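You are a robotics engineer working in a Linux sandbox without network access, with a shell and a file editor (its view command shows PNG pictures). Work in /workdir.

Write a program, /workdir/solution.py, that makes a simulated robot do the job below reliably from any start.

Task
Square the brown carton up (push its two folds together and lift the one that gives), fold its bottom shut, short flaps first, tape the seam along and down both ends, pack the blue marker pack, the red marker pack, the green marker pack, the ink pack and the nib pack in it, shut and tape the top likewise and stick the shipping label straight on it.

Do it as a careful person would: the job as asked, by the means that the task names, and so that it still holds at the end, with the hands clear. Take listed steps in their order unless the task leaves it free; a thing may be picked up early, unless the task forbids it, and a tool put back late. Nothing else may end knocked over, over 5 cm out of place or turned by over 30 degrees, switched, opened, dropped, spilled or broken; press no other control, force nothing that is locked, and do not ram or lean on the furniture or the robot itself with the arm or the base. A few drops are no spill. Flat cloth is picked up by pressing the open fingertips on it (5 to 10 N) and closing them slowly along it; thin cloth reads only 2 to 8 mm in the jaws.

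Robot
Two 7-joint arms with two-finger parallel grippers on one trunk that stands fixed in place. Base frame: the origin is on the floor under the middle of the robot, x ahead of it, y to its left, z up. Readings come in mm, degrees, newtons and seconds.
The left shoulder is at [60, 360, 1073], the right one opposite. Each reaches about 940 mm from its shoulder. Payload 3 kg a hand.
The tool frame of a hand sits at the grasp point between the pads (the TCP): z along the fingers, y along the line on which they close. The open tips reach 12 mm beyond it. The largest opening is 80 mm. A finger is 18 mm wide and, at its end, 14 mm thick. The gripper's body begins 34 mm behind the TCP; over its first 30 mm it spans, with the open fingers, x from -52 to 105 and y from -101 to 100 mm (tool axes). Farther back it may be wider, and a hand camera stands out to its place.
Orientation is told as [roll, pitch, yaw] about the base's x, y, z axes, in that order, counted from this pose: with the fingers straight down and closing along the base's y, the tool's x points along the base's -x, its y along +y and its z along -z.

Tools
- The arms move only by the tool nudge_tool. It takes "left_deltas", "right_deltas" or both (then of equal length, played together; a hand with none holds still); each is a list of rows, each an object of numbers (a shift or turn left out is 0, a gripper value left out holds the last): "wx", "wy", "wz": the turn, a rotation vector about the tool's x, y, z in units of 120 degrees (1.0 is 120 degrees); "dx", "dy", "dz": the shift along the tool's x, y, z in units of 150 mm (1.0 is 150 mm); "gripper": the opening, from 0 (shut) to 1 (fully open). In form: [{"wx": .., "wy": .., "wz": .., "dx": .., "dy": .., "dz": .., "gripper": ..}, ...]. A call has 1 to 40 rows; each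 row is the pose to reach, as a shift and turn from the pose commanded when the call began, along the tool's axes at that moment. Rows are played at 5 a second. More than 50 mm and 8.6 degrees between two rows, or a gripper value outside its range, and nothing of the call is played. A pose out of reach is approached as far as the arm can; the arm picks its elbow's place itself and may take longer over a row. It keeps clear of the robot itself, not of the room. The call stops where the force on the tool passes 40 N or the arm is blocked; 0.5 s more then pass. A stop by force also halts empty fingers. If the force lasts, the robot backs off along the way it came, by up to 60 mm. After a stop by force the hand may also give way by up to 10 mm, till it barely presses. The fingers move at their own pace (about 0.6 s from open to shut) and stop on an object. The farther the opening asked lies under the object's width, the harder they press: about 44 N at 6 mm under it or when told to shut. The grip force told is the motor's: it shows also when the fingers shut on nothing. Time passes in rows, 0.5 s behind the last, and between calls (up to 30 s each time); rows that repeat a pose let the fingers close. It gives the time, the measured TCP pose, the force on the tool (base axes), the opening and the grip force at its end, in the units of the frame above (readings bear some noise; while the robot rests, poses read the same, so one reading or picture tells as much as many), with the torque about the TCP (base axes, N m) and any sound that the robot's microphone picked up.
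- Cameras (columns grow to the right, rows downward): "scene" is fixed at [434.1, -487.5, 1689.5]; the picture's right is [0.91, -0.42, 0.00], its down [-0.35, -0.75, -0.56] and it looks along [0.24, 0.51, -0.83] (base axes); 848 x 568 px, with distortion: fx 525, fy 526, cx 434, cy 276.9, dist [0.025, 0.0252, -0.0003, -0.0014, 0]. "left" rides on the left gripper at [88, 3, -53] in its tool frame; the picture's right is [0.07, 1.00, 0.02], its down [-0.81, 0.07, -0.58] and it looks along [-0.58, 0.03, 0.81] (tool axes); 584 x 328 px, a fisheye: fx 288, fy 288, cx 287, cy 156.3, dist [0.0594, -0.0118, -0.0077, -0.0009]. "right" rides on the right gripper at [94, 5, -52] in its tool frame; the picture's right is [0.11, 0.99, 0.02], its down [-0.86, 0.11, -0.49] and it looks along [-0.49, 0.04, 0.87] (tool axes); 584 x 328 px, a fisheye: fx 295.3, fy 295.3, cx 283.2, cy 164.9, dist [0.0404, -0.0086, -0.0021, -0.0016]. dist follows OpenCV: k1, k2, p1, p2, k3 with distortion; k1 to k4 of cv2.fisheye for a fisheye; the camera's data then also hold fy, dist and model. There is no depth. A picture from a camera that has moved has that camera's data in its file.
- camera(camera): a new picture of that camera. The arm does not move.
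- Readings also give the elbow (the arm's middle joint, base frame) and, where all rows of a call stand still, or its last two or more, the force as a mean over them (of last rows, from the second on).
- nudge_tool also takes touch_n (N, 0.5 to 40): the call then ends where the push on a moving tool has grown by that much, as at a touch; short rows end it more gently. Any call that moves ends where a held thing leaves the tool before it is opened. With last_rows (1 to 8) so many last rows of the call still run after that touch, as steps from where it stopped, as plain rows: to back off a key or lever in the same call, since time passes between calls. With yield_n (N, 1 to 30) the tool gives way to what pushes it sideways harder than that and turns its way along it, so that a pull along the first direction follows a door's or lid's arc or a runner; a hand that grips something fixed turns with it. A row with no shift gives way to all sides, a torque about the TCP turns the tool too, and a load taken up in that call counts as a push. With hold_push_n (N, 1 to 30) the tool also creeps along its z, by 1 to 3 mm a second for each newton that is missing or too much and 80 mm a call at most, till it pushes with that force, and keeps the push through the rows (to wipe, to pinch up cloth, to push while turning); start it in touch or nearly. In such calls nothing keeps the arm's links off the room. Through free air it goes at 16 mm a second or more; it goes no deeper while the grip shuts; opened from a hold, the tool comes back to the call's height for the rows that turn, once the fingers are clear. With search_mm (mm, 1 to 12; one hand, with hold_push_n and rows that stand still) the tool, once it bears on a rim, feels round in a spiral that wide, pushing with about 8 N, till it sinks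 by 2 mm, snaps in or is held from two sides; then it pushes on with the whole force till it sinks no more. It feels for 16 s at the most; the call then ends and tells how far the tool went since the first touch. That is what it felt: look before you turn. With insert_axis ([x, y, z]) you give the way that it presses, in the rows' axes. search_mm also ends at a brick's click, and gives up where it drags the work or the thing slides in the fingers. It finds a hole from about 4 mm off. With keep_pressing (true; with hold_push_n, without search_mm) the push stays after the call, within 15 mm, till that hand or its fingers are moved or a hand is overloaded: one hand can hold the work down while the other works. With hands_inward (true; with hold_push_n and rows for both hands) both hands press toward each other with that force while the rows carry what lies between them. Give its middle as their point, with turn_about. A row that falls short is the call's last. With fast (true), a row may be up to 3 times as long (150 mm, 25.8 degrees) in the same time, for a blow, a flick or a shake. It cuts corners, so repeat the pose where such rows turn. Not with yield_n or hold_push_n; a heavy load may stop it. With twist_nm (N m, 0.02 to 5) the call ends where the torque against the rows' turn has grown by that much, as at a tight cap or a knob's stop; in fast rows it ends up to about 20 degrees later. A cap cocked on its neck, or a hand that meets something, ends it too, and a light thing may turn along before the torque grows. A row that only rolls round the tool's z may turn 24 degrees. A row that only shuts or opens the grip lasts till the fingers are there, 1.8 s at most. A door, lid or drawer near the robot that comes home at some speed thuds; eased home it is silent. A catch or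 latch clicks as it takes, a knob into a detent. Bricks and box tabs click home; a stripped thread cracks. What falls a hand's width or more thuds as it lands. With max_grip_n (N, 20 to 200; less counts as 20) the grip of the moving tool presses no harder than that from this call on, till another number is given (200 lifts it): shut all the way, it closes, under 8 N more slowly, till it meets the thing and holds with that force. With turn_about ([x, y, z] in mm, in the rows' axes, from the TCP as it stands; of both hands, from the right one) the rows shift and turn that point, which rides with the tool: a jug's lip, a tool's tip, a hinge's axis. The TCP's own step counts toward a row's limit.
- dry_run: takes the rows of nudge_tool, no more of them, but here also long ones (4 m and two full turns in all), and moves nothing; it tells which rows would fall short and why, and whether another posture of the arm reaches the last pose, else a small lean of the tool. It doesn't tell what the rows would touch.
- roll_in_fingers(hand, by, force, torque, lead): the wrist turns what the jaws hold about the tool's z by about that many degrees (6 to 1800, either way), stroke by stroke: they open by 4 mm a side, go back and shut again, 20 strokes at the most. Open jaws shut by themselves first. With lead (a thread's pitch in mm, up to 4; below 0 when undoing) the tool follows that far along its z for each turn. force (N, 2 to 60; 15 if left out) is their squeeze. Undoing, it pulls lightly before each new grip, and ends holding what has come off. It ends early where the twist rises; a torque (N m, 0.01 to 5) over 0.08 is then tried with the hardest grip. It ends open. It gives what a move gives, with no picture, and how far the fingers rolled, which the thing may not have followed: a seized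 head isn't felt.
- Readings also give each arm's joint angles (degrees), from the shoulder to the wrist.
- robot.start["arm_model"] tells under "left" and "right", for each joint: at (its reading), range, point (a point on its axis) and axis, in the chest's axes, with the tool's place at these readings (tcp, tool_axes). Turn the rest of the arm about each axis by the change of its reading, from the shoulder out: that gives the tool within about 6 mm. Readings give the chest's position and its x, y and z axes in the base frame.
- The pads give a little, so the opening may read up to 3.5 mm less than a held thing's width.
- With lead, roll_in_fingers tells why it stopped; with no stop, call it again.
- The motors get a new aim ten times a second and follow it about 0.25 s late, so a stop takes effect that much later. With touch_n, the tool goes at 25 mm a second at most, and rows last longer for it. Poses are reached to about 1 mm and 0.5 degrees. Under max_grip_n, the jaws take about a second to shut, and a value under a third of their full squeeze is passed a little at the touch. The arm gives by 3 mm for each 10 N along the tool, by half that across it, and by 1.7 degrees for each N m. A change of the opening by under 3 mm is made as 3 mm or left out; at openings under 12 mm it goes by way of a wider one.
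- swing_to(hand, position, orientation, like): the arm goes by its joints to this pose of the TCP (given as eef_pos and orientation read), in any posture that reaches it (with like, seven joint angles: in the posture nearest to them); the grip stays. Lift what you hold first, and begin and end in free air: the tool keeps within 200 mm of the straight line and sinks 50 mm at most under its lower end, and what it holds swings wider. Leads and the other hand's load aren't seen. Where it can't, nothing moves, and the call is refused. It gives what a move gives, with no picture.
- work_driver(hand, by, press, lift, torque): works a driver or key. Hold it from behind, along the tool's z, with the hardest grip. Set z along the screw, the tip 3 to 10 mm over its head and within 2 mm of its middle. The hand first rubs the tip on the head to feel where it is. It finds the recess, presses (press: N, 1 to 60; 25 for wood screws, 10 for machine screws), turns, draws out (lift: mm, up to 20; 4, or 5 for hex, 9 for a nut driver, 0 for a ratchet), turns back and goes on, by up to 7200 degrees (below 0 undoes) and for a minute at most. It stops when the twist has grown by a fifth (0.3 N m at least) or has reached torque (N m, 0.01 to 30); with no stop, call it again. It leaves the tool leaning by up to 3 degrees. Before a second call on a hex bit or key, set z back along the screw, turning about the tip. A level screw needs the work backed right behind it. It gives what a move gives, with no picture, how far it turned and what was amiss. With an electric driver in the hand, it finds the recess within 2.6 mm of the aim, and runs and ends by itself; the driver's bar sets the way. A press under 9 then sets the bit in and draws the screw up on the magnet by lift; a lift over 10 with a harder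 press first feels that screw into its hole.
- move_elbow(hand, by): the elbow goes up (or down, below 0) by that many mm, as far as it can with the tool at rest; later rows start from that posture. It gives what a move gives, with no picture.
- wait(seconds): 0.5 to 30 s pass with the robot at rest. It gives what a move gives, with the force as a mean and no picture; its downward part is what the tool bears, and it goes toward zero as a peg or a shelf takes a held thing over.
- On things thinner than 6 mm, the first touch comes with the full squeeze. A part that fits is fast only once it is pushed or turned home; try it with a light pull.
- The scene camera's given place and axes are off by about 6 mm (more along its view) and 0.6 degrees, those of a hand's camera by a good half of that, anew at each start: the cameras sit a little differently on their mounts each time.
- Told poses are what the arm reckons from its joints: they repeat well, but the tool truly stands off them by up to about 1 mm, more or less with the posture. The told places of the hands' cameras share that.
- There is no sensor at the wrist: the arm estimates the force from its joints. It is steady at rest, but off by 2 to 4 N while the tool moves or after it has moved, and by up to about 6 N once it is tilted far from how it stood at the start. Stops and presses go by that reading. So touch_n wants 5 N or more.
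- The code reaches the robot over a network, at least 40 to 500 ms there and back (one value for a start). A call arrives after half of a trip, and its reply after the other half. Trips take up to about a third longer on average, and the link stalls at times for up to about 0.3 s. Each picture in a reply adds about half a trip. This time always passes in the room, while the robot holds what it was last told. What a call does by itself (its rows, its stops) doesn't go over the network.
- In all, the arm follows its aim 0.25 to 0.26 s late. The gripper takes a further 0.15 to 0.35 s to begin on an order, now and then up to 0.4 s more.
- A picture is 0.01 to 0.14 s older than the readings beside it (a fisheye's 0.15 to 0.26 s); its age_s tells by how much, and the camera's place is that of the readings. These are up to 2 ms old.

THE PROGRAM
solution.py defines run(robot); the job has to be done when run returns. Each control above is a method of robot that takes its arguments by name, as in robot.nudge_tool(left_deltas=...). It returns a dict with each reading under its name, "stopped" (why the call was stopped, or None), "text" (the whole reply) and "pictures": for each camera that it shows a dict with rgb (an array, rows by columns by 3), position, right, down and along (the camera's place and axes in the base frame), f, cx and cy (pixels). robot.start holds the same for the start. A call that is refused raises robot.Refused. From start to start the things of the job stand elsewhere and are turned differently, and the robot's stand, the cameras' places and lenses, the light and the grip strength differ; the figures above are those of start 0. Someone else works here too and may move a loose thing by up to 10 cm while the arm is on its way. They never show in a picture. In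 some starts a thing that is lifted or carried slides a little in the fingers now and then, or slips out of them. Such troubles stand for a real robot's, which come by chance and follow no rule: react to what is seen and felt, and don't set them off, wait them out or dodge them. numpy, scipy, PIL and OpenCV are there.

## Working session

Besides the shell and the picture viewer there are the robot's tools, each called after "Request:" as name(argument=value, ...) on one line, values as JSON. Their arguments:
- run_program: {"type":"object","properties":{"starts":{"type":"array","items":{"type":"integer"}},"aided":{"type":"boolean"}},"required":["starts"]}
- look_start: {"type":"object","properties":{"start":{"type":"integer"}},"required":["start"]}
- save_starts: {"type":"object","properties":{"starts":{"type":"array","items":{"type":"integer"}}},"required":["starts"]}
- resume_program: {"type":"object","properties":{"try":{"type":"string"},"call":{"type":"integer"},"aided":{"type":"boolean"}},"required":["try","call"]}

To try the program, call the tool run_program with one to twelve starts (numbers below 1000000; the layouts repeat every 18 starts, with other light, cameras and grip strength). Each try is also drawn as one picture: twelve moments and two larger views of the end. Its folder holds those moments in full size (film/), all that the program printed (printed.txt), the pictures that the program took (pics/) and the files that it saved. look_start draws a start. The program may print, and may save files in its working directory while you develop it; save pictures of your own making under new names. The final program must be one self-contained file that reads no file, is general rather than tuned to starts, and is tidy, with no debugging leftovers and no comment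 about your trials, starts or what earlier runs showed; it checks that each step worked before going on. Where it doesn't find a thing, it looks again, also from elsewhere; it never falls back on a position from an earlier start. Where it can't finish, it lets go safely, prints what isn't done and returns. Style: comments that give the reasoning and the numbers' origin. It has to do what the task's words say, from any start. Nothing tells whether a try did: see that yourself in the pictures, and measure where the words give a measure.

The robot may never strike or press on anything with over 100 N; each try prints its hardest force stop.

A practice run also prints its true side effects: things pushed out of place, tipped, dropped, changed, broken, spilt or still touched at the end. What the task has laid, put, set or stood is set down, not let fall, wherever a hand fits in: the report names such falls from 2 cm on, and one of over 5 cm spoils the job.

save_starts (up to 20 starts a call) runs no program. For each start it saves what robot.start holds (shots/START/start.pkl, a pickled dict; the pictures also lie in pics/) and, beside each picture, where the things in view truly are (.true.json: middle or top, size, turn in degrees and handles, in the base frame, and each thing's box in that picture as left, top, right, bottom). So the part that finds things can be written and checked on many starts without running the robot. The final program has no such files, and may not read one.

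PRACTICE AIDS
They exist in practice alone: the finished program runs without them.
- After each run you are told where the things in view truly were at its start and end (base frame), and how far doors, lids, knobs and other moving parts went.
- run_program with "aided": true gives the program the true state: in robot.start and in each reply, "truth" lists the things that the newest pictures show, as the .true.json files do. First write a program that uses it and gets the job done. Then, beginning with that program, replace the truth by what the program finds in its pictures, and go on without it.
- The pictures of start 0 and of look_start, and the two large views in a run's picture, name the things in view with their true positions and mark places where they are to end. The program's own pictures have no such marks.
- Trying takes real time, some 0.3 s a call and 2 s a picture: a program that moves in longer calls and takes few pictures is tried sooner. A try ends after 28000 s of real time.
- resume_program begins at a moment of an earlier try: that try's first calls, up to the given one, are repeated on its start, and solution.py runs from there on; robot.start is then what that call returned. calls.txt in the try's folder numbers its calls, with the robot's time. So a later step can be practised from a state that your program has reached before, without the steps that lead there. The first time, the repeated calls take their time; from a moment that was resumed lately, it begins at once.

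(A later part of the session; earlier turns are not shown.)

```bash
cd /workdir; wc -l dev/src/*; cat dev/build.py
```

```text
  105 dev/src/10_geometry.py
   58 dev/src/15_models.py
  171 dev/src/20_arms.py
  229 dev/src/30_vision.py
  168 dev/src/40_poses.py
  842 dev/src/50_job.py
 1573 total
#!/usr/bin/env python3
"""build.py final | build.py [last=N] [from=RUN:STEP] [x=extra.py]"""
import sys, glob, pickle, base64, py_compile
o = dict(a.split('=') for a in sys.argv[1:] if '=' in a)
src = ''.join(open(f).read() for f in sorted(glob.glob('/workdir/dev/src/*.py')))
open('/workdir/dev/sol.py', 'w').write(src)
if 'final' not in sys.argv:
    res = None
    if 'from' in o:
        r, i = o['from'].split(':'); r, _, sn = r.partition('.'); d = glob.glob(f'/workdir/runs/{int(r):03d}_start{sn or chr(42)}')[0]
        n, st = pickle.load(open(f'{d}/state{i}.pkl', 'rb'))
        if 'model' not in st['arms']:
            import numpy as np
            s0 = pickle.load(open('/workdir/shots/6/start.pkl', 'rb')); st['arms']['model'] = s0['arm_model']; st['arms']['first'] = {}
            for h in ('left', 'right'):
                T = np.diag([-1., 1, -1, 1]); T[:3, 3] = s0[h + '_eef_pos']; st['arms']['first'][h] = T
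        res = (n, int(o.get('as', i)), base64.b64encode(pickle.dumps(st)).decode())
        print('resume', d.split('/')[-1], 'call', n)
    src += open('/workdir/dev/debug.py').read() + f"\nRESUME = {res!r}\nLAST = {o.get('last', 99)}\nSTOP = {o.get('stop', 0)}\n"
    if 'x' in o: src += open('/workdir/dev/' + o['x']).read()
open('/workdir/solution.py', 'w').write(src)
py_compile.compile('/workdir/solution.py', doraise=True)
```

```bash
cd /workdir/dev/src; cat 10_geometry.py 15_models.py 20_arms.py
```

```text
"""Squares a flat carton up, shuts and tapes its bottom, packs it, shuts, tapes and labels its top.

Lengths are in mm, angles in degrees, forces in N. A pose is a 4 x 4 matrix, so that
`box @ at(0, 0, 50) @ DOWN` reads: 50 mm over the box's foot, fingers straight down.
"""
import contextlib
import itertools
import re

import cv2
import numpy as np
from scipy.optimize import least_squares, minimize
from scipy.spatial.transform import Rotation


# ------------------------------------------------------------------------------------ geometry

def at(x=0.0, y=0.0, z=0.0):
    pose = np.eye(4)
    pose[:3, 3] = x, y, z
    return pose


def turned(vector):
    pose = np.eye(4)
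    pose[:3, :3] = cv2.Rodrigues(np.radians(np.array(vector, float)))[0]
    return pose


def rx(angle):
    return turned((angle, 0, 0))


def ry(angle):
    return turned((0, angle, 0))


def rz(angle):
    return turned((0, 0, angle))


def sin(angle):
    return np.sin(np.radians(angle))


def cos(angle):
    return np.cos(np.radians(angle))


def wrap(angle, period=360):
    return (angle + period / 2) % period - period / 2


def bearing(vector):
    return np.degrees(np.arctan2(vector[1], vector[0]))


def place(pose):
    return pose[:3, 3]


def yaw(pose):
    return bearing(pose[:, 0])


def turn_of(pose):
    return Rotation.from_matrix(pose[:3, :3]).as_rotvec(degrees=True)


def apply(pose, points):
    return np.asarray(points, float) @ pose[:3, :3].T + pose[:3, 3]


def placed(pose, parts):
    return [apply(pose, part) for part in parts]


def slid(pose, x, y, heading):
    """The pose shifted over the table and turned on the spot."""
    return at(x, y) @ at(*place(pose)) @ rz(heading) @ at(*-place(pose)) @ pose


def blend(a, b, share):
    """The pose that lies this share of the straight way, and of the shortest turn, from a to b."""
    return at(*(place(b) - place(a)) * share) @ a @ turned(turn_of(inv(a) @ b) * share)


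def block(xs, ys, zs):
    """All combinations of the given coordinates: with two of each, the corners of a block."""
    return np.array(list(itertools.product(xs, ys, zs)), float)


def drum(x, y, radius, zs):
    return np.array([(x + radius * cos(angle), y + radius * sin(angle), z) for z in zs for angle in range(0, 360, 15)])


inv, norm = np.linalg.inv, np.linalg.norm
DOWN = ry(180)  # fingers down, closing along y, the hand's camera toward -x
DOWNWARD = np.array([0.0, 0.0, -1.0])
SIDE = {'left': 1, 'right': -1}
OTHER = {'left': 'right', 'right': 'left'}


class Setback(Exception):
    """A step did not go as planned."""


# ------------------------------------------------------------------------- sizes of the things

# The erected carton. Its frame stands on the table under its middle; x runs along the seam.
HALF_L, HALF_W, CARD, FLAP = 112.0, 77.0, 3.5, 74.0  # half length and width to the card's middle
TUBE = 251.0                                          # from flap tips to flap tips
FOLD = 185.0                                          # the flat carton, middle to either fold

# The tape gun as it lies on its side: x toward its nose, z up, origin under its middle.
AXLE = (38.5, 10.5, 29)
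HUB, ROLL, ROLLER = drum(*AXLE[:2], 36, (54,)), drum(*AXLE[:2], 52, (4, 53)), drum(141.5, -50.5, 12, (4, 54))
HANDLE = block((-154, -30), (-29, -5), (15, 43))
GUN = [block((-14, 91), (-42, 63), (0, 58)), block((91, 154), (-63, -10), (0, 55)), block((-154, -14), (-29, -5), (0, 43))]
# How it can come to rest after a fall: as it should, on its other side, or on its roll with the handle
# on the table or on the feeder.
GUN_RESTS = [at(z=middle) @ ry(-pitch) @ rx(roll) @ at(z=-29) for middle, pitch, roll in ((29, 0, 0), (27, 4, 180), (49, 20.5, -90), (62.5, 0, -90))]
# On its other side, a steel plate lies on top and leaves only this much to be seen.
BESIDE_PLATE = [block((-154, -52), (-29, -5), (15, 43)), ROLL[ROLL[:, 1] > 18 + 0.4 * ROLL[:, 2]]]
GUN_ROOM = block((-190, 20), (-118, 84), (0, 300))  # what the palm sweeps as it takes the gun up

# The label's frame lies in its middle; its end toward -x sticks out of the feeder.
LABEL = block((-57, 57), (-38, 38), (0,))
FEEDER = block((-33, 87), (-60, 60), (-75, 0))

# Each pack's colour and nominal size; the true size, some percent off, is measured.
PACKS = {'blue marker pack': ('blue', (150, 53, 22)), 'red marker pack': ('red', (150, 53, 22)),
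         'green marker pack': ('green', (150, 53, 22)), 'ink pack': ('yellow', (76, 43, 41)),
         'nib pack': ('white', (76, 43, 41))}


def brick(length, width, height):
    return block((-length / 2, length / 2), (-width / 2, width / 2), (0, height))


# The flat carton, its bottom flaps toward -x: the walls, the back flaps on top and the front flaps below.
FLAT = [block((-50.5, 50.5), (-FOLD, FOLD), (2, 8)), block((-TUBE / 2, TUBE / 2), (2.5 - FOLD, 35), (8, 11)),
        block((-TUBE / 2, TUBE / 2), (0, FOLD - 2.5), (CARD,)), block((-122, 122), (0, FOLD - 2.5), (9,))]


def lying_tube(angle):
    """The carton on its front wall, its side walls raised by this angle. Origin under that wall."""
    return np.vstack([block((-TUBE / 2, TUBE / 2), np.array((-113.5, 113.5)) - k * 2 * HALF_W * cos(angle),
                            (k * (2 * HALF_W * sin(angle) + CARD),)) for k in (0, 1)])


def standing_box(hinge, longs, shorts, skew=0.0):
    """The standing carton up to the long flaps' hinges, and its upper flaps. Their angles count
    inward from upright and are given for the -y and +y, and for the -x and +x flap."""
    leaf = lambda half: block((-half, half), (-CARD / 2, CARD / 2), (0, FLAP))
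    parts = [brick(2 * HALF_L + CARD, 2 * HALF_W + CARD, hinge - 2)]
    parts += [apply(at(0, s * HALF_W, hinge) @ rx(s * angle), leaf(107.5)) for s, angle in zip((-1, 1), longs)]
    parts += [apply(at(s * HALF_L, 0, hinge - CARD) @ ry(-s * angle) @ rz(90), leaf(72.5)) for s, angle in zip((-1, 1), shorts)]
    return [part + part[:, 1:2] * (sin(skew), cos(skew) - 1, 0) for part in parts]


# Height of the long flaps' hinges: upside down on its open top flaps, and upright on its shut bottom.
HINGE_BOTTOM, HINGE_TOP = 177.0, 106.0


# ---------------------------------------------------------------------------------------- arms

SHOULDER = {hand: np.array([60, 360 * side, 1073]) for hand, side in SIDE.items()}
ELBOW_UP = [20, 30, 0, 100, 0, 60, -45]  # joint angles; the last is the middle of its range


class Arms:
    """Turns poses in the base frame into the rows of nudge_tool, and keeps the latest readings."""

    def __init__(self, robot):
        self.robot = robot
        self.reply = robot.start
        self.aim = {hand: self.pose(hand) for hand in SIDE}
        self.heard = []
        self.model, self.first = robot.start['arm_model'], dict(self.aim)

    def pose(self, hand):
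        roll, pitch, heading = self.reply[hand + '_orientation']
        return at(*self.reply[hand + '_eef_pos']) @ rz(heading) @ ry(pitch) @ rx(roll) @ DOWN

    def gap(self, hand):
        return self.reply[hand + '_finger_gap']

    def holds(self, hand):
        return self.reply[hand + '_grip_force'] > 8 and self.gap(hand) > 0.15  # a label reads 0.3

    def torque(self, hand):
        return np.array(self.reply[hand + '_torque'], float)

    def lag(self, hand):
        """How far the hand is held off its aim. The arm is a spring, so this tells of contact
        without the drift of the force reading."""
        return place(self.pose(hand)) - place(self.aim[hand])

    def move(self, ways, step=40, turn=8, settle=0, **options):
        """ways: for each hand a stop or a list of stops; a stop is a pose, or (pose, opening).
        Both hands pass their n-th stops together. step and turn are the most a row may take."""
        ways = {hand: way if isinstance(way, list) else [way] for hand, way in ways.items()}
        rows, last = [], {hand: self.aim[hand] for hand in ways}
        for n in range(max(map(len, ways.values()))):
            stops = {hand: way[min(n, len(way) - 1)] for hand, way in ways.items()}
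            stops = {hand: s if isinstance(s, tuple) else (s, None) for hand, s in stops.items()}
            legs = [inv(last[hand]) @ pose for hand, (pose, _) in stops.items()]
            count = 1 + int(max(max(norm(place(leg)) / step, norm(turn_of(leg)) / turn) for leg in legs))
            rows += [{hand: (blend(last[hand], pose, (k + 1) / count), gap) for hand, (pose, gap) in stops.items()}
                     for k in range(count)]
            last = {hand: pose for hand, (pose, _) in stops.items()}
        rows += rows[-1:] * settle
        for first in range(0, len(rows), 40):
            self._play(rows[first:first + 40], options)

    def _play(self, rows, options):
        deltas = {hand + '_deltas': [self._delta(hand, *row[hand]) for row in rows] for hand in rows[0]}
        self._note(self.robot.nudge_tool(**deltas, **options), {hand: pose for hand, (pose, _) in rows[-1].items()})

    def tool(self, hand, joints):
        """The hand's pose at these joint angles."""
        model, pose = self.model[hand], at()
        for point, axis, change in zip(model['point'], model['axis'], np.subtract(joints, model['at'])):
            point = np.add(point, self.reply['chest position'])
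            pose = pose @ at(*point) @ turned(np.multiply(axis, change)) @ at(*-point)
        return pose @ self.first[hand]

    def posture(self, hand, pose):
        """Joint angles for this pose, with the elbow up and all joints well off their stops."""
        low, high = np.transpose(self.model[hand]['range'])

        def faults(joints):
            miss = inv(pose) @ self.tool(hand, joints)
            return np.r_[place(miss), 4 * turn_of(miss), (joints - ELBOW_UP) * (1, 1, 2, 0.5, 1, 1, 0.3) / 100,
                         2 * ((2 * joints - low - high) / (high - low)) ** 8]

        seeds = [ELBOW_UP[:4] + [twist, 60, roll] for twist, roll in ((0, -150), (0, 60), (80, -45), (-80, -45))]
        return min((least_squares(faults, seed, ftol=1e-3, max_nfev=40) for seed in seeds), key=lambda found: found.cost).x

    def swing(self, hand, pose, joints):
        """Goes by the joints, which a straight move may leave twisted. Tells whether there was a way."""
        angles = Rotation.from_matrix((pose @ DOWN)[:3, :3]).as_euler('xyz', degrees=True)
        try:
            reply = self.robot.swing_to(hand=hand, position=place(pose).tolist(), orientation=angles.tolist(), like=joints.tolist())
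        except self.robot.Refused:
            return False
        self._note(reply, {hand: pose})
        return True

    def _note(self, reply, goals):
        self.reply, text = reply, reply['text']
        self.heard += re.findall(r'\b(rip|snap)\b', text)
        why = reply['stopped'] or ('out of reach' if 'out of reach' in text else None)
        for hand, pose in goals.items():
            self.aim[hand] = self.pose(hand) if why else pose
        if why:
            raise Setback(f'the arm stopped ({why})')

    def _delta(self, hand, pose, gap):
        leg = inv(self.aim[hand]) @ pose
        delta = dict(zip(('dx', 'dy', 'dz', 'wx', 'wy', 'wz'), np.r_[place(leg) / 150, turn_of(leg) / 120].tolist()))
        if gap is not None:
            delta['gripper'] = float(np.clip(gap / 80, 0, 1))
        return delta

    def grip(self, hand, gap, **options):
        self.move({hand: (self.aim[hand], gap)}, settle=3, **options)
        return self.gap(hand)

    def held_off(self, hand, direction):
        return -self.lag(hand) @ direction

    def press(self, hand, direction, depth, most):
        """Goes on until something holds the hand this far off its aim (about 2 N for each mm)."""
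        gone = 0
        while (missing := depth - self.held_off(hand, direction)) > 0.7:
            if gone > most:
                raise Setback('found nothing to press on')
            self.move({hand: at(*direction * missing) @ self.aim[hand]}, step=1.4, settle=2)
            gone += missing


def spare_reach(hand, pose):
    """How much farther the arm could stretch. By the arm model the wrist lies 207 mm behind the
    TCP and 88 mm to one side, and gets no farther than 719 mm from the shoulder."""
    x, y, z = apply(inv(pose), SHOULDER[hand])
    return 719 - np.hypot(np.hypot(x, y) - 88, z + 207)


def spare_twist(hand, pose):
    """How much nearer the hand could come to pointing level and straight away from its shoulder:
    the fifth joint stops 16 degrees short of that."""
    outward = (apply(pose, (0, 0, -207)) - SHOULDER[hand])[:2]
    return np.degrees(np.arccos(pose[:2, 2] @ outward / norm(outward))) - 16


def drawn_in(hand, pose):
    """A pose in free air, moved level toward the shoulder as far as the arm needs."""
    while spare_reach(hand, pose) < 15:
        pose = at(*(SHOULDER[hand] - place(pose))[:2] / 200) @ pose
    return pose


def hand_points(pose, gap):
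    """Points on the fingers, the palm, the box beside it, the camera and the flange."""
    fingers = [block((-9, 0, 9), (s * gap / 2, s * (gap / 2 + thick)), (z,))
               for s in (1, -1) for z, thick in ((12, 14), (-7, 17), (-22, 26))]
    return apply(pose, np.vstack(fingers + [
        block((-20, 20), range(-100, 101, 20), (-34, -95)), block((-52,), (-16, 16), (-44,)),
        block((75, 110), (-12, 12), (-48, -82)), block((-45, 0, 45), (-45, 0, 45), (-110, -160))]))


def wrist_points(hand, pose):
    """Points under the wrist, which lies toward the shoulder and bulges 130 mm to the side."""
    inward = bearing(apply(inv(pose), SHOULDER[hand]))
    return apply(pose @ rz(inward), block((50, 90, 130, 170), range(-130, 131, 26), (-165,)))


def clearance(points, obstacles):
    """The least distance of the points from the obstacles (pose, corners of a block); below 0 inside."""
    least = np.inf
    for pose, corners in obstacles:
        local = apply(inv(pose), points)
        out = np.maximum(corners.min(0) - local, local - corners.max(0))
        least = min(least, (norm(np.maximum(out, 0), axis=1) + np.minimum(out.max(1), 0)).min())
    return least


def surface(corners):
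    """Points at most 20 mm apart on the edges of a block."""
    low, high = corners.min(0), corners.max(0)
    points = block(*(np.linspace(a, b, 2 + int((b - a) / 20)) for a, b in zip(low, high)))
    return points[((points == low) | (points == high)).sum(1) > 1]
```

```bash
cd /workdir/dev/src; cat 30_vision.py 40_poses.py
```

```text
# -------------------------------------------------------------------------------------- vision

# Middle and half width of the hue, and the saturation of an edge pixel that is half table.
HUES = {'brown': (29, 16, 0.27), 'red': (0, 18, 0.42), 'green': (138, 35, 0.27),
        'blue': (219, 30, 0.33), 'yellow': (50, 13, 0.5), 'red or brown': (13, 31, 0.38)}


def camera_pose(picture):
    pose = at(*picture['position'])
    axes = np.column_stack([picture[key] for key in ('right', 'down', 'along')])
    pose[:3, :3] = Rotation.from_matrix(axes).as_matrix()
    return pose


def ramp(value, width):
    return np.clip(0.5 + value / width, 0, 1).astype(np.float32)


def filled(shape, outlines):
    """A mask with the convex hull of each set of picture points filled in."""
    mask = np.zeros(shape, np.uint8)
    for points in outlines:
        cv2.fillConvexPoly(mask, cv2.convexHull(np.round(points * 16).astype(np.int32)), 1, shift=4)
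    return mask


def sheet(xs, ys, z):
    """A level grid of points, x along its columns and y along its rows."""
    return np.dstack(np.broadcast_arrays(*np.meshgrid(xs, ys), float(z)))


class View:
    """One picture of a hand's fisheye camera."""

    def __init__(self, hand, picture, tool, gap):
        self.hand, self.rgb, self.pose = hand, picture['rgb'].astype(np.float32), camera_pose(picture)
        self.lens = np.array([[picture['f'], 0, picture['cx']], [0, picture['fy'], picture['cy']], [0, 0, 1]])
        self.dist = np.array(picture['dist'], float)
        fingers = [np.vstack([block((-12, 12), (s * (gap / 2 - 5), s * (gap / 2 + 20)), (16,)),
                              block((-16, 16), (s * (gap / 2 - 5), s * (gap / 2 + 40)), (-25,))]) for s in (1, -1)]
        self.clear = 1 - filled(self.rgb.shape[:2], [self.pixels(apply(tool, f)) for f in fingers]).astype(np.float32)

    def pixels(self, points):
        x, y, z = np.moveaxis(apply(inv(self.pose), points), -1, 0)
        off = np.hypot(x, y) + 1e-9
        angle = np.arctan2(off, z)
        scale = angle * np.polyval(np.r_[self.dist[::-1], 1], np.minimum(angle, 1.3) ** 2) / off
        return np.stack([x * scale, y * scale], -1) * np.diag(self.lens)[:2] + self.lens[:2, 2]

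    def sample(self, layer, points):
        return cv2.remap(layer, self.pixels(points).astype(np.float32), None, cv2.INTER_LINEAR)

    def balance(self, table):
        """Scales the colours so that the grey table top reads 1: that takes out light and colour cast."""
        ground = sheet(range(540, 950, 10), range(-550, 550, 10), table)
        seen = self.sample(self.rgb, ground)[self.sample(self.clear, ground) > 0.99]
        grey = seen[seen[:, 0] < 1.25 * seen[:, 2]]
        self.rgb = self.rgb / np.median(grey if len(grey) > 50 else self.rgb.reshape(-1, 3), axis=0)

    def evidence(self, colour):
        """+1 where the picture has this colour, -1 where it has not, 0 behind the hand's own fingers."""
        hue, saturation, value = cv2.split(cv2.cvtColor(cv2.GaussianBlur(self.rgb, (0, 0), 0.6), cv2.COLOR_RGB2HSV))
        if colour == 'white':
            brightest = np.maximum(cv2.dilate(value, None, iterations=25), 2)
            mask = ramp(value / brightest - 0.76, 0.4) * ramp(0.28 - saturation, 0.1)
        else:
            middle, width, least = HUES[colour]
            glare = np.maximum(value, 1) if 'brown' not in colour else 1  # on glossy things it adds white
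            mask = ramp(saturation * glare - least, 0.25) * ramp(width - abs(wrap(hue - middle)), 6)
        if 'brown' not in colour:  # all other things are convex, so what print and glare take out is filled in
            outlines = cv2.findContours((mask > 0.6).astype(np.uint8), cv2.RETR_EXTERNAL, cv2.CHAIN_APPROX_SIMPLE)[0]
            # The floor may be white as well; it shows as a patch over half the picture's height or width.
            things = [points for points in outlines if colour != 'white' or all(np.ptp(points[:, 0], axis=0) < (290, 200))]
            mask = np.maximum(mask, filled(mask.shape, things))
        return (2 * mask - 1) * self.clear


def from_above(views, colour, points):
    """The mean evidence of the views at these points."""
    seen = sum(view.sample(view.clear, points) for view in views)
    return sum(view.sample(view.evidence(colour), points) for view in views) / np.maximum(seen, 1)


def showing(views, colour, pose, corners):
    """The mean evidence on the top of a block."""
    low, high = corners.min(0), corners.max(0)
    return from_above(views, colour, apply(pose, sheet(*np.linspace(low, high, 30).T[:2], high[2]))).mean()


def search(views, colour, parts, floor, xs, ys, yaws):
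    """Slides the thing's plan over the views. The best pose has the colour inside and none around.
    Returns that contrast (2 at best) and the pose as x, y, heading."""
    cell = 3
    xs, ys = np.arange(*xs, cell), np.arange(*ys, cell)
    plan = from_above(views, colour, sheet(xs, ys, floor + np.vstack(parts)[:, 2].mean()))
    half = int(norm(np.vstack(parts)[:, :2], axis=1).max() / cell) + 8
    found = []
    for angle in yaws:
        inside = filled((2 * half + 1,) * 2, [apply(rz(angle), part)[:, :2] / cell + half for part in parts])
        around = cv2.dilate(inside, None, iterations=7) - cv2.dilate(inside, None, iterations=2)
        match = cv2.filter2D(plan, -1, inside / inside.sum() - around / around.sum())
        _, best, _, (column, row) = cv2.minMaxLoc(match)
        found.append((best, xs[column], ys[row], angle))
    return max(found)


def fit(views, colour, shape, guess, spread):
    """Varies shape's arguments until its outline covers the most of the colour and the least else.
    shape gives convex parts in the base frame; spread is the first step of each argument.
    Returns the arguments and the mean evidence within the outline (1 is a full match)."""
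    points = np.vstack(shape(*guess))
    middle = (points.min(0) + points.max(0)) / 2
    reach = norm(points - middle, axis=1).max() + 4 * max(spread)
    crops = []
    for view in views:  # redrawn as by a pinhole camera aimed at the thing, so straight edges stay straight
        ray = middle - place(view.pose)
        camera = at(*place(view.pose)) @ rz(bearing(ray)) @ ry(np.degrees(np.arccos(ray[2] / norm(ray)))) @ rz(20)
        half = int(500 * min(reach / norm(ray), 0.8))
        grid = np.arange(-half, half + 1)
        crop = view.sample(view.evidence(colour), apply(camera, sheet(grid, grid, 500)))
        if crop.any():
            crops.append((inv(camera), half, crop))

    def covered(steps):
        parts = shape(*guess + steps * spread)
        for to_camera, half, crop in crops:
            outlines = [500 * p[:, :2] / p[:, 2:] + half for p in (apply(to_camera, part) for part in parts)]
            yield crop[filled(crop.shape, outlines).view(bool)]

    steps = np.zeros(len(guess))
    for size in (1, -0.5, 0.2):
        simplex = np.vstack([steps, steps + size * np.eye(len(steps))])
        steps = minimize(lambda s: -sum(float(c.sum()) for c in covered(s)), steps, method='Nelder-Mead',
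                         options={'initial_simplex': simplex, 'xatol': abs(size) / 12, 'fatol': np.inf}).x
    inside = np.concatenate([[0], *covered(steps)])
    return guess + steps * spread, inside.sum() / max(np.count_nonzero(inside), 200)


def mount_errors(views, height):
    """The cameras sit a few mm off their told places. Rays to the same detail from several views
    have to meet; this gives the shift and turn of each camera that makes them do so."""
    ground = sheet(range(450, 1100), range(-600, 600), height)
    sift, details = cv2.SIFT_create(600, contrastThreshold=0.012, enable_precise_upscale=True), []
    for view in views:  # in plans of the table the details stand the same way up in all views
        grey = np.clip(110 * np.sqrt(view.sample(view.rgb, ground).mean(2)), 0, 255).astype(np.uint8)
        usable = cv2.erode((view.sample(view.clear, ground) > 0.99).astype(np.uint8), None, iterations=12)
        spots = {spot.pt: cv2.KeyPoint(*spot.pt, spot.size, 0, 0, spot.octave) for spot in sift.detect(grey, usable)}
        spots, looks = sift.compute(grey, [spot for spot in spots.values() if spot.size < 14])
        details.append((np.array([(*spot.pt, 0) for spot in spots]).reshape(-1, 3) + ground[0, 0], looks))
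    pairs = []
    for (i, (here, a)), (j, (there, b)) in itertools.combinations(enumerate(details), 2):
        if len(here) and len(there):
            near = (norm(here[:, None] - there, axis=2) < 70).astype(np.uint8)
            pairs += [(i, j, *here[m[0].queryIdx], *there[m[0].trainIdx]) for m in cv2.BFMatcher().knnMatch(a, b, 2, near)
                      if len(m) == 2 and m[0].distance < min(0.75 * m[1].distance, 260)]
    if len(pairs) < 60:
        raise Setback('too few details to check the cameras by')
    pairs = np.array(pairs)

    def errors(x):
        return {hand: at(*x[6 * n:6 * n + 3] * 3) @ turned(x[6 * n + 3:6 * n + 6] * 0.35) for n, hand in enumerate(SIDE)}

    def misses(x, limit):
        error = errors(x)
        change = np.array([view.pose @ error[view.hand] @ inv(view.pose) for view in views])
        eyes, rays = np.array([place(view.pose) for view in views]), []
        for index, points in ((pairs[:, 0].astype(int), pairs[:, 2:5]), (pairs[:, 1].astype(int), pairs[:, 5:])):
            rays += [np.einsum('nij,nj->ni', change[index, :3, :3], p) + change[index, :3, 3] for p in (eyes[index], points)]
        across = np.cross(rays[1] - rays[0], rays[3] - rays[2])
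        miss = np.sum((rays[2] - rays[0]) * across, 1) / norm(across, axis=1)
        # False pairs count no more than limit. x is in units of the told error and is itself kept small.
        return np.r_[miss / np.hypot(1, miss / limit), 0.7 * x]

    x = np.zeros(12)
    for limit in (4, 1.5, 0.7):
        x = least_squares(misses, x, args=(limit,)).x
    return errors(x)


def near_edge(views, table):
    """The table's near edge, as a pose with x pointing onto the table: the sharpest long step from
    the lighter floor to the dark top."""
    found = []
    for angle in range(-14, 15):
        ground = apply(at(500, 0, 0) @ rz(angle), sheet(range(-120, 120, 2), range(-400, 400, 8), table))
        steps = []
        for view in views:
            light = np.log(view.sample(view.rgb[..., 2], ground) + 0.1)
            light[view.sample(view.clear, ground) < 0.99] = np.nan
            steps.append(np.clip(light[:, :-3] - light[:, 3:], -0.15, 0.15))
        profile = np.nansum(steps, axis=(0, 1))
        found.append((profile.max(), angle, 2 * profile.argmax() - 117))
    _, angle, x = max(found)
    return at(500, 0, table) @ rz(angle) @ at(x)


def bare_places(views, lid):
    """Counts the places along the seam and 50 mm down both ends that look no different from the card
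    beside them. Tape is more orange, or paler where it glares. lid lies in the middle of the top."""
    end = HALF_L + CARD / 2
    places = [lid @ at(along) for along in np.linspace(-102, 102, 12)]
    places += [lid @ at(s * end, 0, -down) @ ry(s * 90) for s in (1, -1) for down in (12, 30, 48)]
    patches = [sheet(range(-4, 5), np.r_[-far:-near, near:far], 0) for near, far in ((7, 16), (32, 42))]

    def taped(view, spot):
        inside, beside = (view.sample(view.rgb, apply(spot, patch)).mean((0, 1)) + 0.05 for patch in patches)
        in_sight = apply(inv(spot), place(view.pose))[2] > 0 and all(view.sample(view.clear, apply(spot, p)).all() for p in patches)
        return in_sight and norm(np.log(inside / beside)) > 0.15

    return sum(not any(taped(view, spot) for view in views) for spot in places)


class Eyes:
    def __init__(self, robot, arms):
        self.robot, self.arms = robot, arms
        self.mount = {hand: inv(arms.pose(hand)) @ camera_pose(robot.start['pictures'][hand]) for hand in SIDE}
        self.error = {hand: at() for hand in SIDE}

    def viewpoint(self, hand, attitude, target, distance):
        """The hand's pose, turned as given, from which its camera looks at target."""
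        return drawn_in(hand, at(*target - apply(attitude @ self.mount[hand], (0, 0, distance))) @ attitude)

    def shoot(self, hand, table):
        view = View(hand, self.robot.camera(camera=hand)['pictures'][hand], self.arms.pose(hand), self.arms.gap(hand))
        view.pose = view.pose @ self.error[hand]
        view.balance(table)
        return view


# ------------------------------------------------------------- hand poses, in each thing's frame

def squaring_poses(angle, squeeze, sink=0.0):
    """Both hands at the flat carton's folds, the right fold lifted till the walls stand at angle.

    Only the pads have friction, so the right hand is open and lifts with the pad of its outer
    finger. The left one is shut and leans out of the rising wall's way; the carton is walked to
    the right meanwhile, which keeps that hand's camera over the ground that the flat carton had.
    """
    walk = np.interp(angle, (20, 50, 85), (0, 45, 125))
    lean = np.interp(angle, (35, 85), (7, 33))
    left = at(0, FOLD - squeeze / 2 - walk, 1.3 + 18 * sin(lean)) @ rx(-lean) @ rz(-90) @ DOWN @ at(9, 0, -12)
    fold = (150 - FOLD - 150 * cos(angle) - CARD * sin(angle) + squeeze / 2 - walk, 2.3 + 150 * sin(angle) - sink)
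    return {'left': left, 'right': at(0, *fold) @ rx(5) @ DOWN @ at(0, 40, -12)}


def lying_pinch(angle):
    """Level fingers 26 mm over the lying carton's upper bottom flap."""
    return at(26 - TUBE / 2, -2 * HALF_W * cos(angle), 2 * HALF_W * sin(angle) + CARD / 2) @ ry(-90) @ rz(90) @ DOWN


def top_pinch(hinge, angle):
    """The same hold on the back flap of the standing carton."""
    return at(0, HALF_W, hinge) @ rx(angle) @ at(z=FLAP - 26) @ rz(180) @ DOWN


END_PINCH = at(HALF_L, 0, HINGE_TOP - CARD + FLAP - 26) @ rz(90) @ DOWN  # likewise on a short top flap


def clasp(side, gap):
    """Level fingertips on a long wall, this far off it; they stand 36 mm apart to pass on a turn."""
    return at(-65, side * (HALF_W + CARD / 2 + 12 + gap), 150) @ ry(-45) @ rx(-90 * side) @ rz(90 * side) @ DOWN


def fold_out_stroke(hand, side, angle):
    """Shut fingers inside a long top flap that is bent this far out. The far hand ends leaning
    toward the robot, for reach; each leans a little to its own side, away from the other arm."""
    lean = np.interp(angle, (0, 110), (8, -10) if side == 1 else (25, 10))
    tip = apply(at(0, side * HALF_W, HINGE_TOP - 2) @ rx(-side * angle), (0, -10 * side, 55))
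    return at(*tip) @ ry(-8 * SIDE[hand]) @ rx(-side * lean) @ rz(-90 * side) @ DOWN @ at(z=-9)


def side_pinch(hinge, side, angle, back=0.0):
    """Fingers along the hinge, on the near end of a long flap. Rolling the hand folds the flap
    without a sideways push, which would slide the light carton away."""
    lean = np.interp(angle, (-45, 0), (95, 78)) if side == 1 else 78  # saves reach at the far flap
    return at(-100 - back, side * HALF_W, hinge) @ rx(side * angle) @ at(z=62) @ ry(-lean) @ rz(180) @ DOWN


def short_flap_stroke(hinge, end):
    """Shut fingers come from outside and carry a short flap to about 115 degrees; it springs back
    to half of that. Each stage: tip inward and up from the hinge, and the outward lean that keeps
    the two palms apart. 30 mm off the seam, a long flap passes between palm and camera."""
    stages = [(-40, 110, 5), (-36, 56, 5), (-14, 54, 12), (12, 47, 28), (32, 34, 40), (42, 18, 44), (42, 6, 44), (40, -3, 44)]
    return [at(end * (HALF_L - inward), -30, hinge - CARD + up) @ ry(end * lean) @ rz(90) @ DOWN @ at(z=-12)
            for inward, up, lean in stages]


def hold_shorts(hinge, tilt=0.0, out=54.0, up=1.0):
    """The open hand on both short flaps. Tilted, its far finger is down and the near one still up."""
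    return at(out, -40, hinge - CARD + up) @ ry(tilt) @ rz(90) @ DOWN @ at(0, 54, -12)


# The flaps' tips are farther apart than the fingers open, so the far finger takes its flap down first.
HOLD_SHORTS = [(25, 68, 50), (25, 56, 30), (25, 41, 8), (18, 43, 6), (10, 49, 4), (0, 54, 1)]


def press_long(hinge, side, angle):
    """Both tips of the open hand on a long flap, 58 mm from its hinge."""
    tip = apply(at(15, side * HALF_W, hinge) @ rx(side * angle), (0, side * CARD / 2, 58))
    return at(*tip) @ at(0, 5 * side) @ rz(90) @ DOWN @ at(z=-12)


def straddle(hinge, up):
    """A finger on each long flap at the near end, leaning out of the tape gun's way."""
    return at(-80, 0, hinge + up) @ ry(-25) @ DOWN


def hold_top(hinge):
    """Shut fingers on the back long flap, leaning out of the tape gun's way."""
    return at(20, 48, hinge + 14) @ rx(-20) @ DOWN


# The gun is taken at the front of its handle, near its weight; farther back it swivels in the fingers.
GUN_GRIP = at(-43, -17, 31) @ ry(-8) @ DOWN


def gun_rise(gun):
    """The gun is stood up on its nose, which the table bears, so that it hangs straight when it is
    lifted. That takes the wrist outward, so the nose is drawn back meanwhile, but only as far as
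    the arm needs: near the table's edge, a gun that slipped would fall to the floor."""
    def pose(tilt, back, up):
        return gun @ at(145 - back * tilt / 55, -50, up) @ ry(tilt) @ at(-145, 50) @ GUN_GRIP

    back = next((back for back in range(0, 240, 10) if spare_reach('right', pose(55, back, 100)) > 15), 240)
    return [pose(tilt, back, tilt / 15) for tilt in range(0, 46, 5)] + [pose(55, back, 100)]


ROLLER_AT_END = HALF_L + CARD / 2 + 12  # the middle of the roller when it touches an end wall


def roller(along, height, lean):
    """The hand that holds the gun nose down with the middle of its roller at this point of the seam."""
    return at(along, 0, height) @ ry(lean + 90) @ rx(90) @ at(-141.5, 50.5, -29) @ GUN_GRIP


# Beside the carton's far end. The gun keeps a slant, so that it would fall on its proper side.
GUN_ASIDE = at(0, -220) @ roller(ROLLER_AT_END + 20, 115, 0) @ ry(-18)


def on_edge(gun):
    return abs(gun[2, 2]) < 0.5


def gun_hold(gun, point, higher=0, heading=0):
    """The upright hand at this point of the gun, however that rests."""
    return at(*apply(gun, point)) @ at(z=higher) @ rz(yaw(gun) + heading) @ DOWN


def hanging_way(gun, heading=0):
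    """Held at the very end of its handle, the gun swivels under the palm as that is raised round the nose."""
    return [gun_hold(gun, (150 - 280 * cos(tilt), -17, 29), 280 * sin(tilt), heading) for tilt in range(0, 71, 10)]


# The palm is wider than the carton and stops on its rim, with the TCP this high over the table.
DEEPEST = HINGE_TOP + 4 - 34

# Blue and red lie side by side, green on blue, ink and nibs on red. For each pack: how far from its
# end it is held, the hand's place along the seam (camera and palm have to pass the short flaps), its
# side, its heading (11 degrees bring a marker pack's far end to the wall), and the packs below it.
BERTHS = {'blue marker pack': (12, 48, 1, -11, 0), 'red marker pack': (12, -48, -1, 169, 0),
          'green marker pack': (12, 50, 1, -11, 1), 'ink pack': (44, -50, -1, 169, 1), 'nib pack': (57, 7, -1, -11, 1)}


def packing_poses(name, scale):
    """The hand on the pack as it lies, going into the carton, and letting go. A marker pack is taken
    at a slant, so that its far end has come down when the upright hand is as deep as it gets."""
    inset, along, side, heading, below = BERTHS[name]
    length, width, height = np.array(PACKS[name][1]) * scale
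    span = length - inset * scale
    above = DEEPEST - 2 * CARD - below * 22 * scale - height
    slant = np.degrees(np.arcsin(above / span)) if 'marker' in name else 0
    # 47 mm from the middle, the finger's thick root just clears the wall.
    berth = at(along, side * (47 - width / 2), DEEPEST) @ rz(heading) @ DOWN
    # Side by side, two packs fit only if each is brought right up to its wall once it is inside.
    snug = at() if below else at(-5, 4) @ rz(1)
    return at(span - length / 2, 0, height) @ ry(slant) @ DOWN, at(z=50) @ berth, berth @ snug


def shifting_grips(size, to_shoulder):
    """Holds anywhere along a pack, upright or leaning toward the shoulder for reach. The higher
    fingertip stays 8 mm under the pack's top."""
    length, width, height = size
    for lean, along in itertools.product((0, 7, 14, 20, 25, 30, 40), (0, 0.17, -0.17, 0.34, -0.34)):
        roll, pitch = -lean * sin(to_shoulder), lean * cos(to_shoulder)
        yield at(along * length, 0, height - 8 + 12 * cos(lean) - abs(width / 2 * sin(roll))) @ rx(roll) @ ry(pitch) @ DOWN


# The left camera sees the top and the near end, the right one the top and the far end.
TAPE_VIEWS = {'left': at(-170, 10, 105) @ ry(-12) @ DOWN, 'right': at(205, -105, 150) @ rz(105) @ rx(-15) @ ry(-12) @ DOWN}

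# The shutting fingers bend the label's free end up by 35 degrees; any flatter, the palm would meet the table.
LABEL_PINCH = at(-45, 0, 18) @ ry(-55) @ rz(90) @ DOWN

# High on its own side, the last joint in the middle of its range.
REST = {hand: at(450, 400 * side, 1080) @ rz(-45 * side) @ DOWN for hand, side in SIDE.items()}
```

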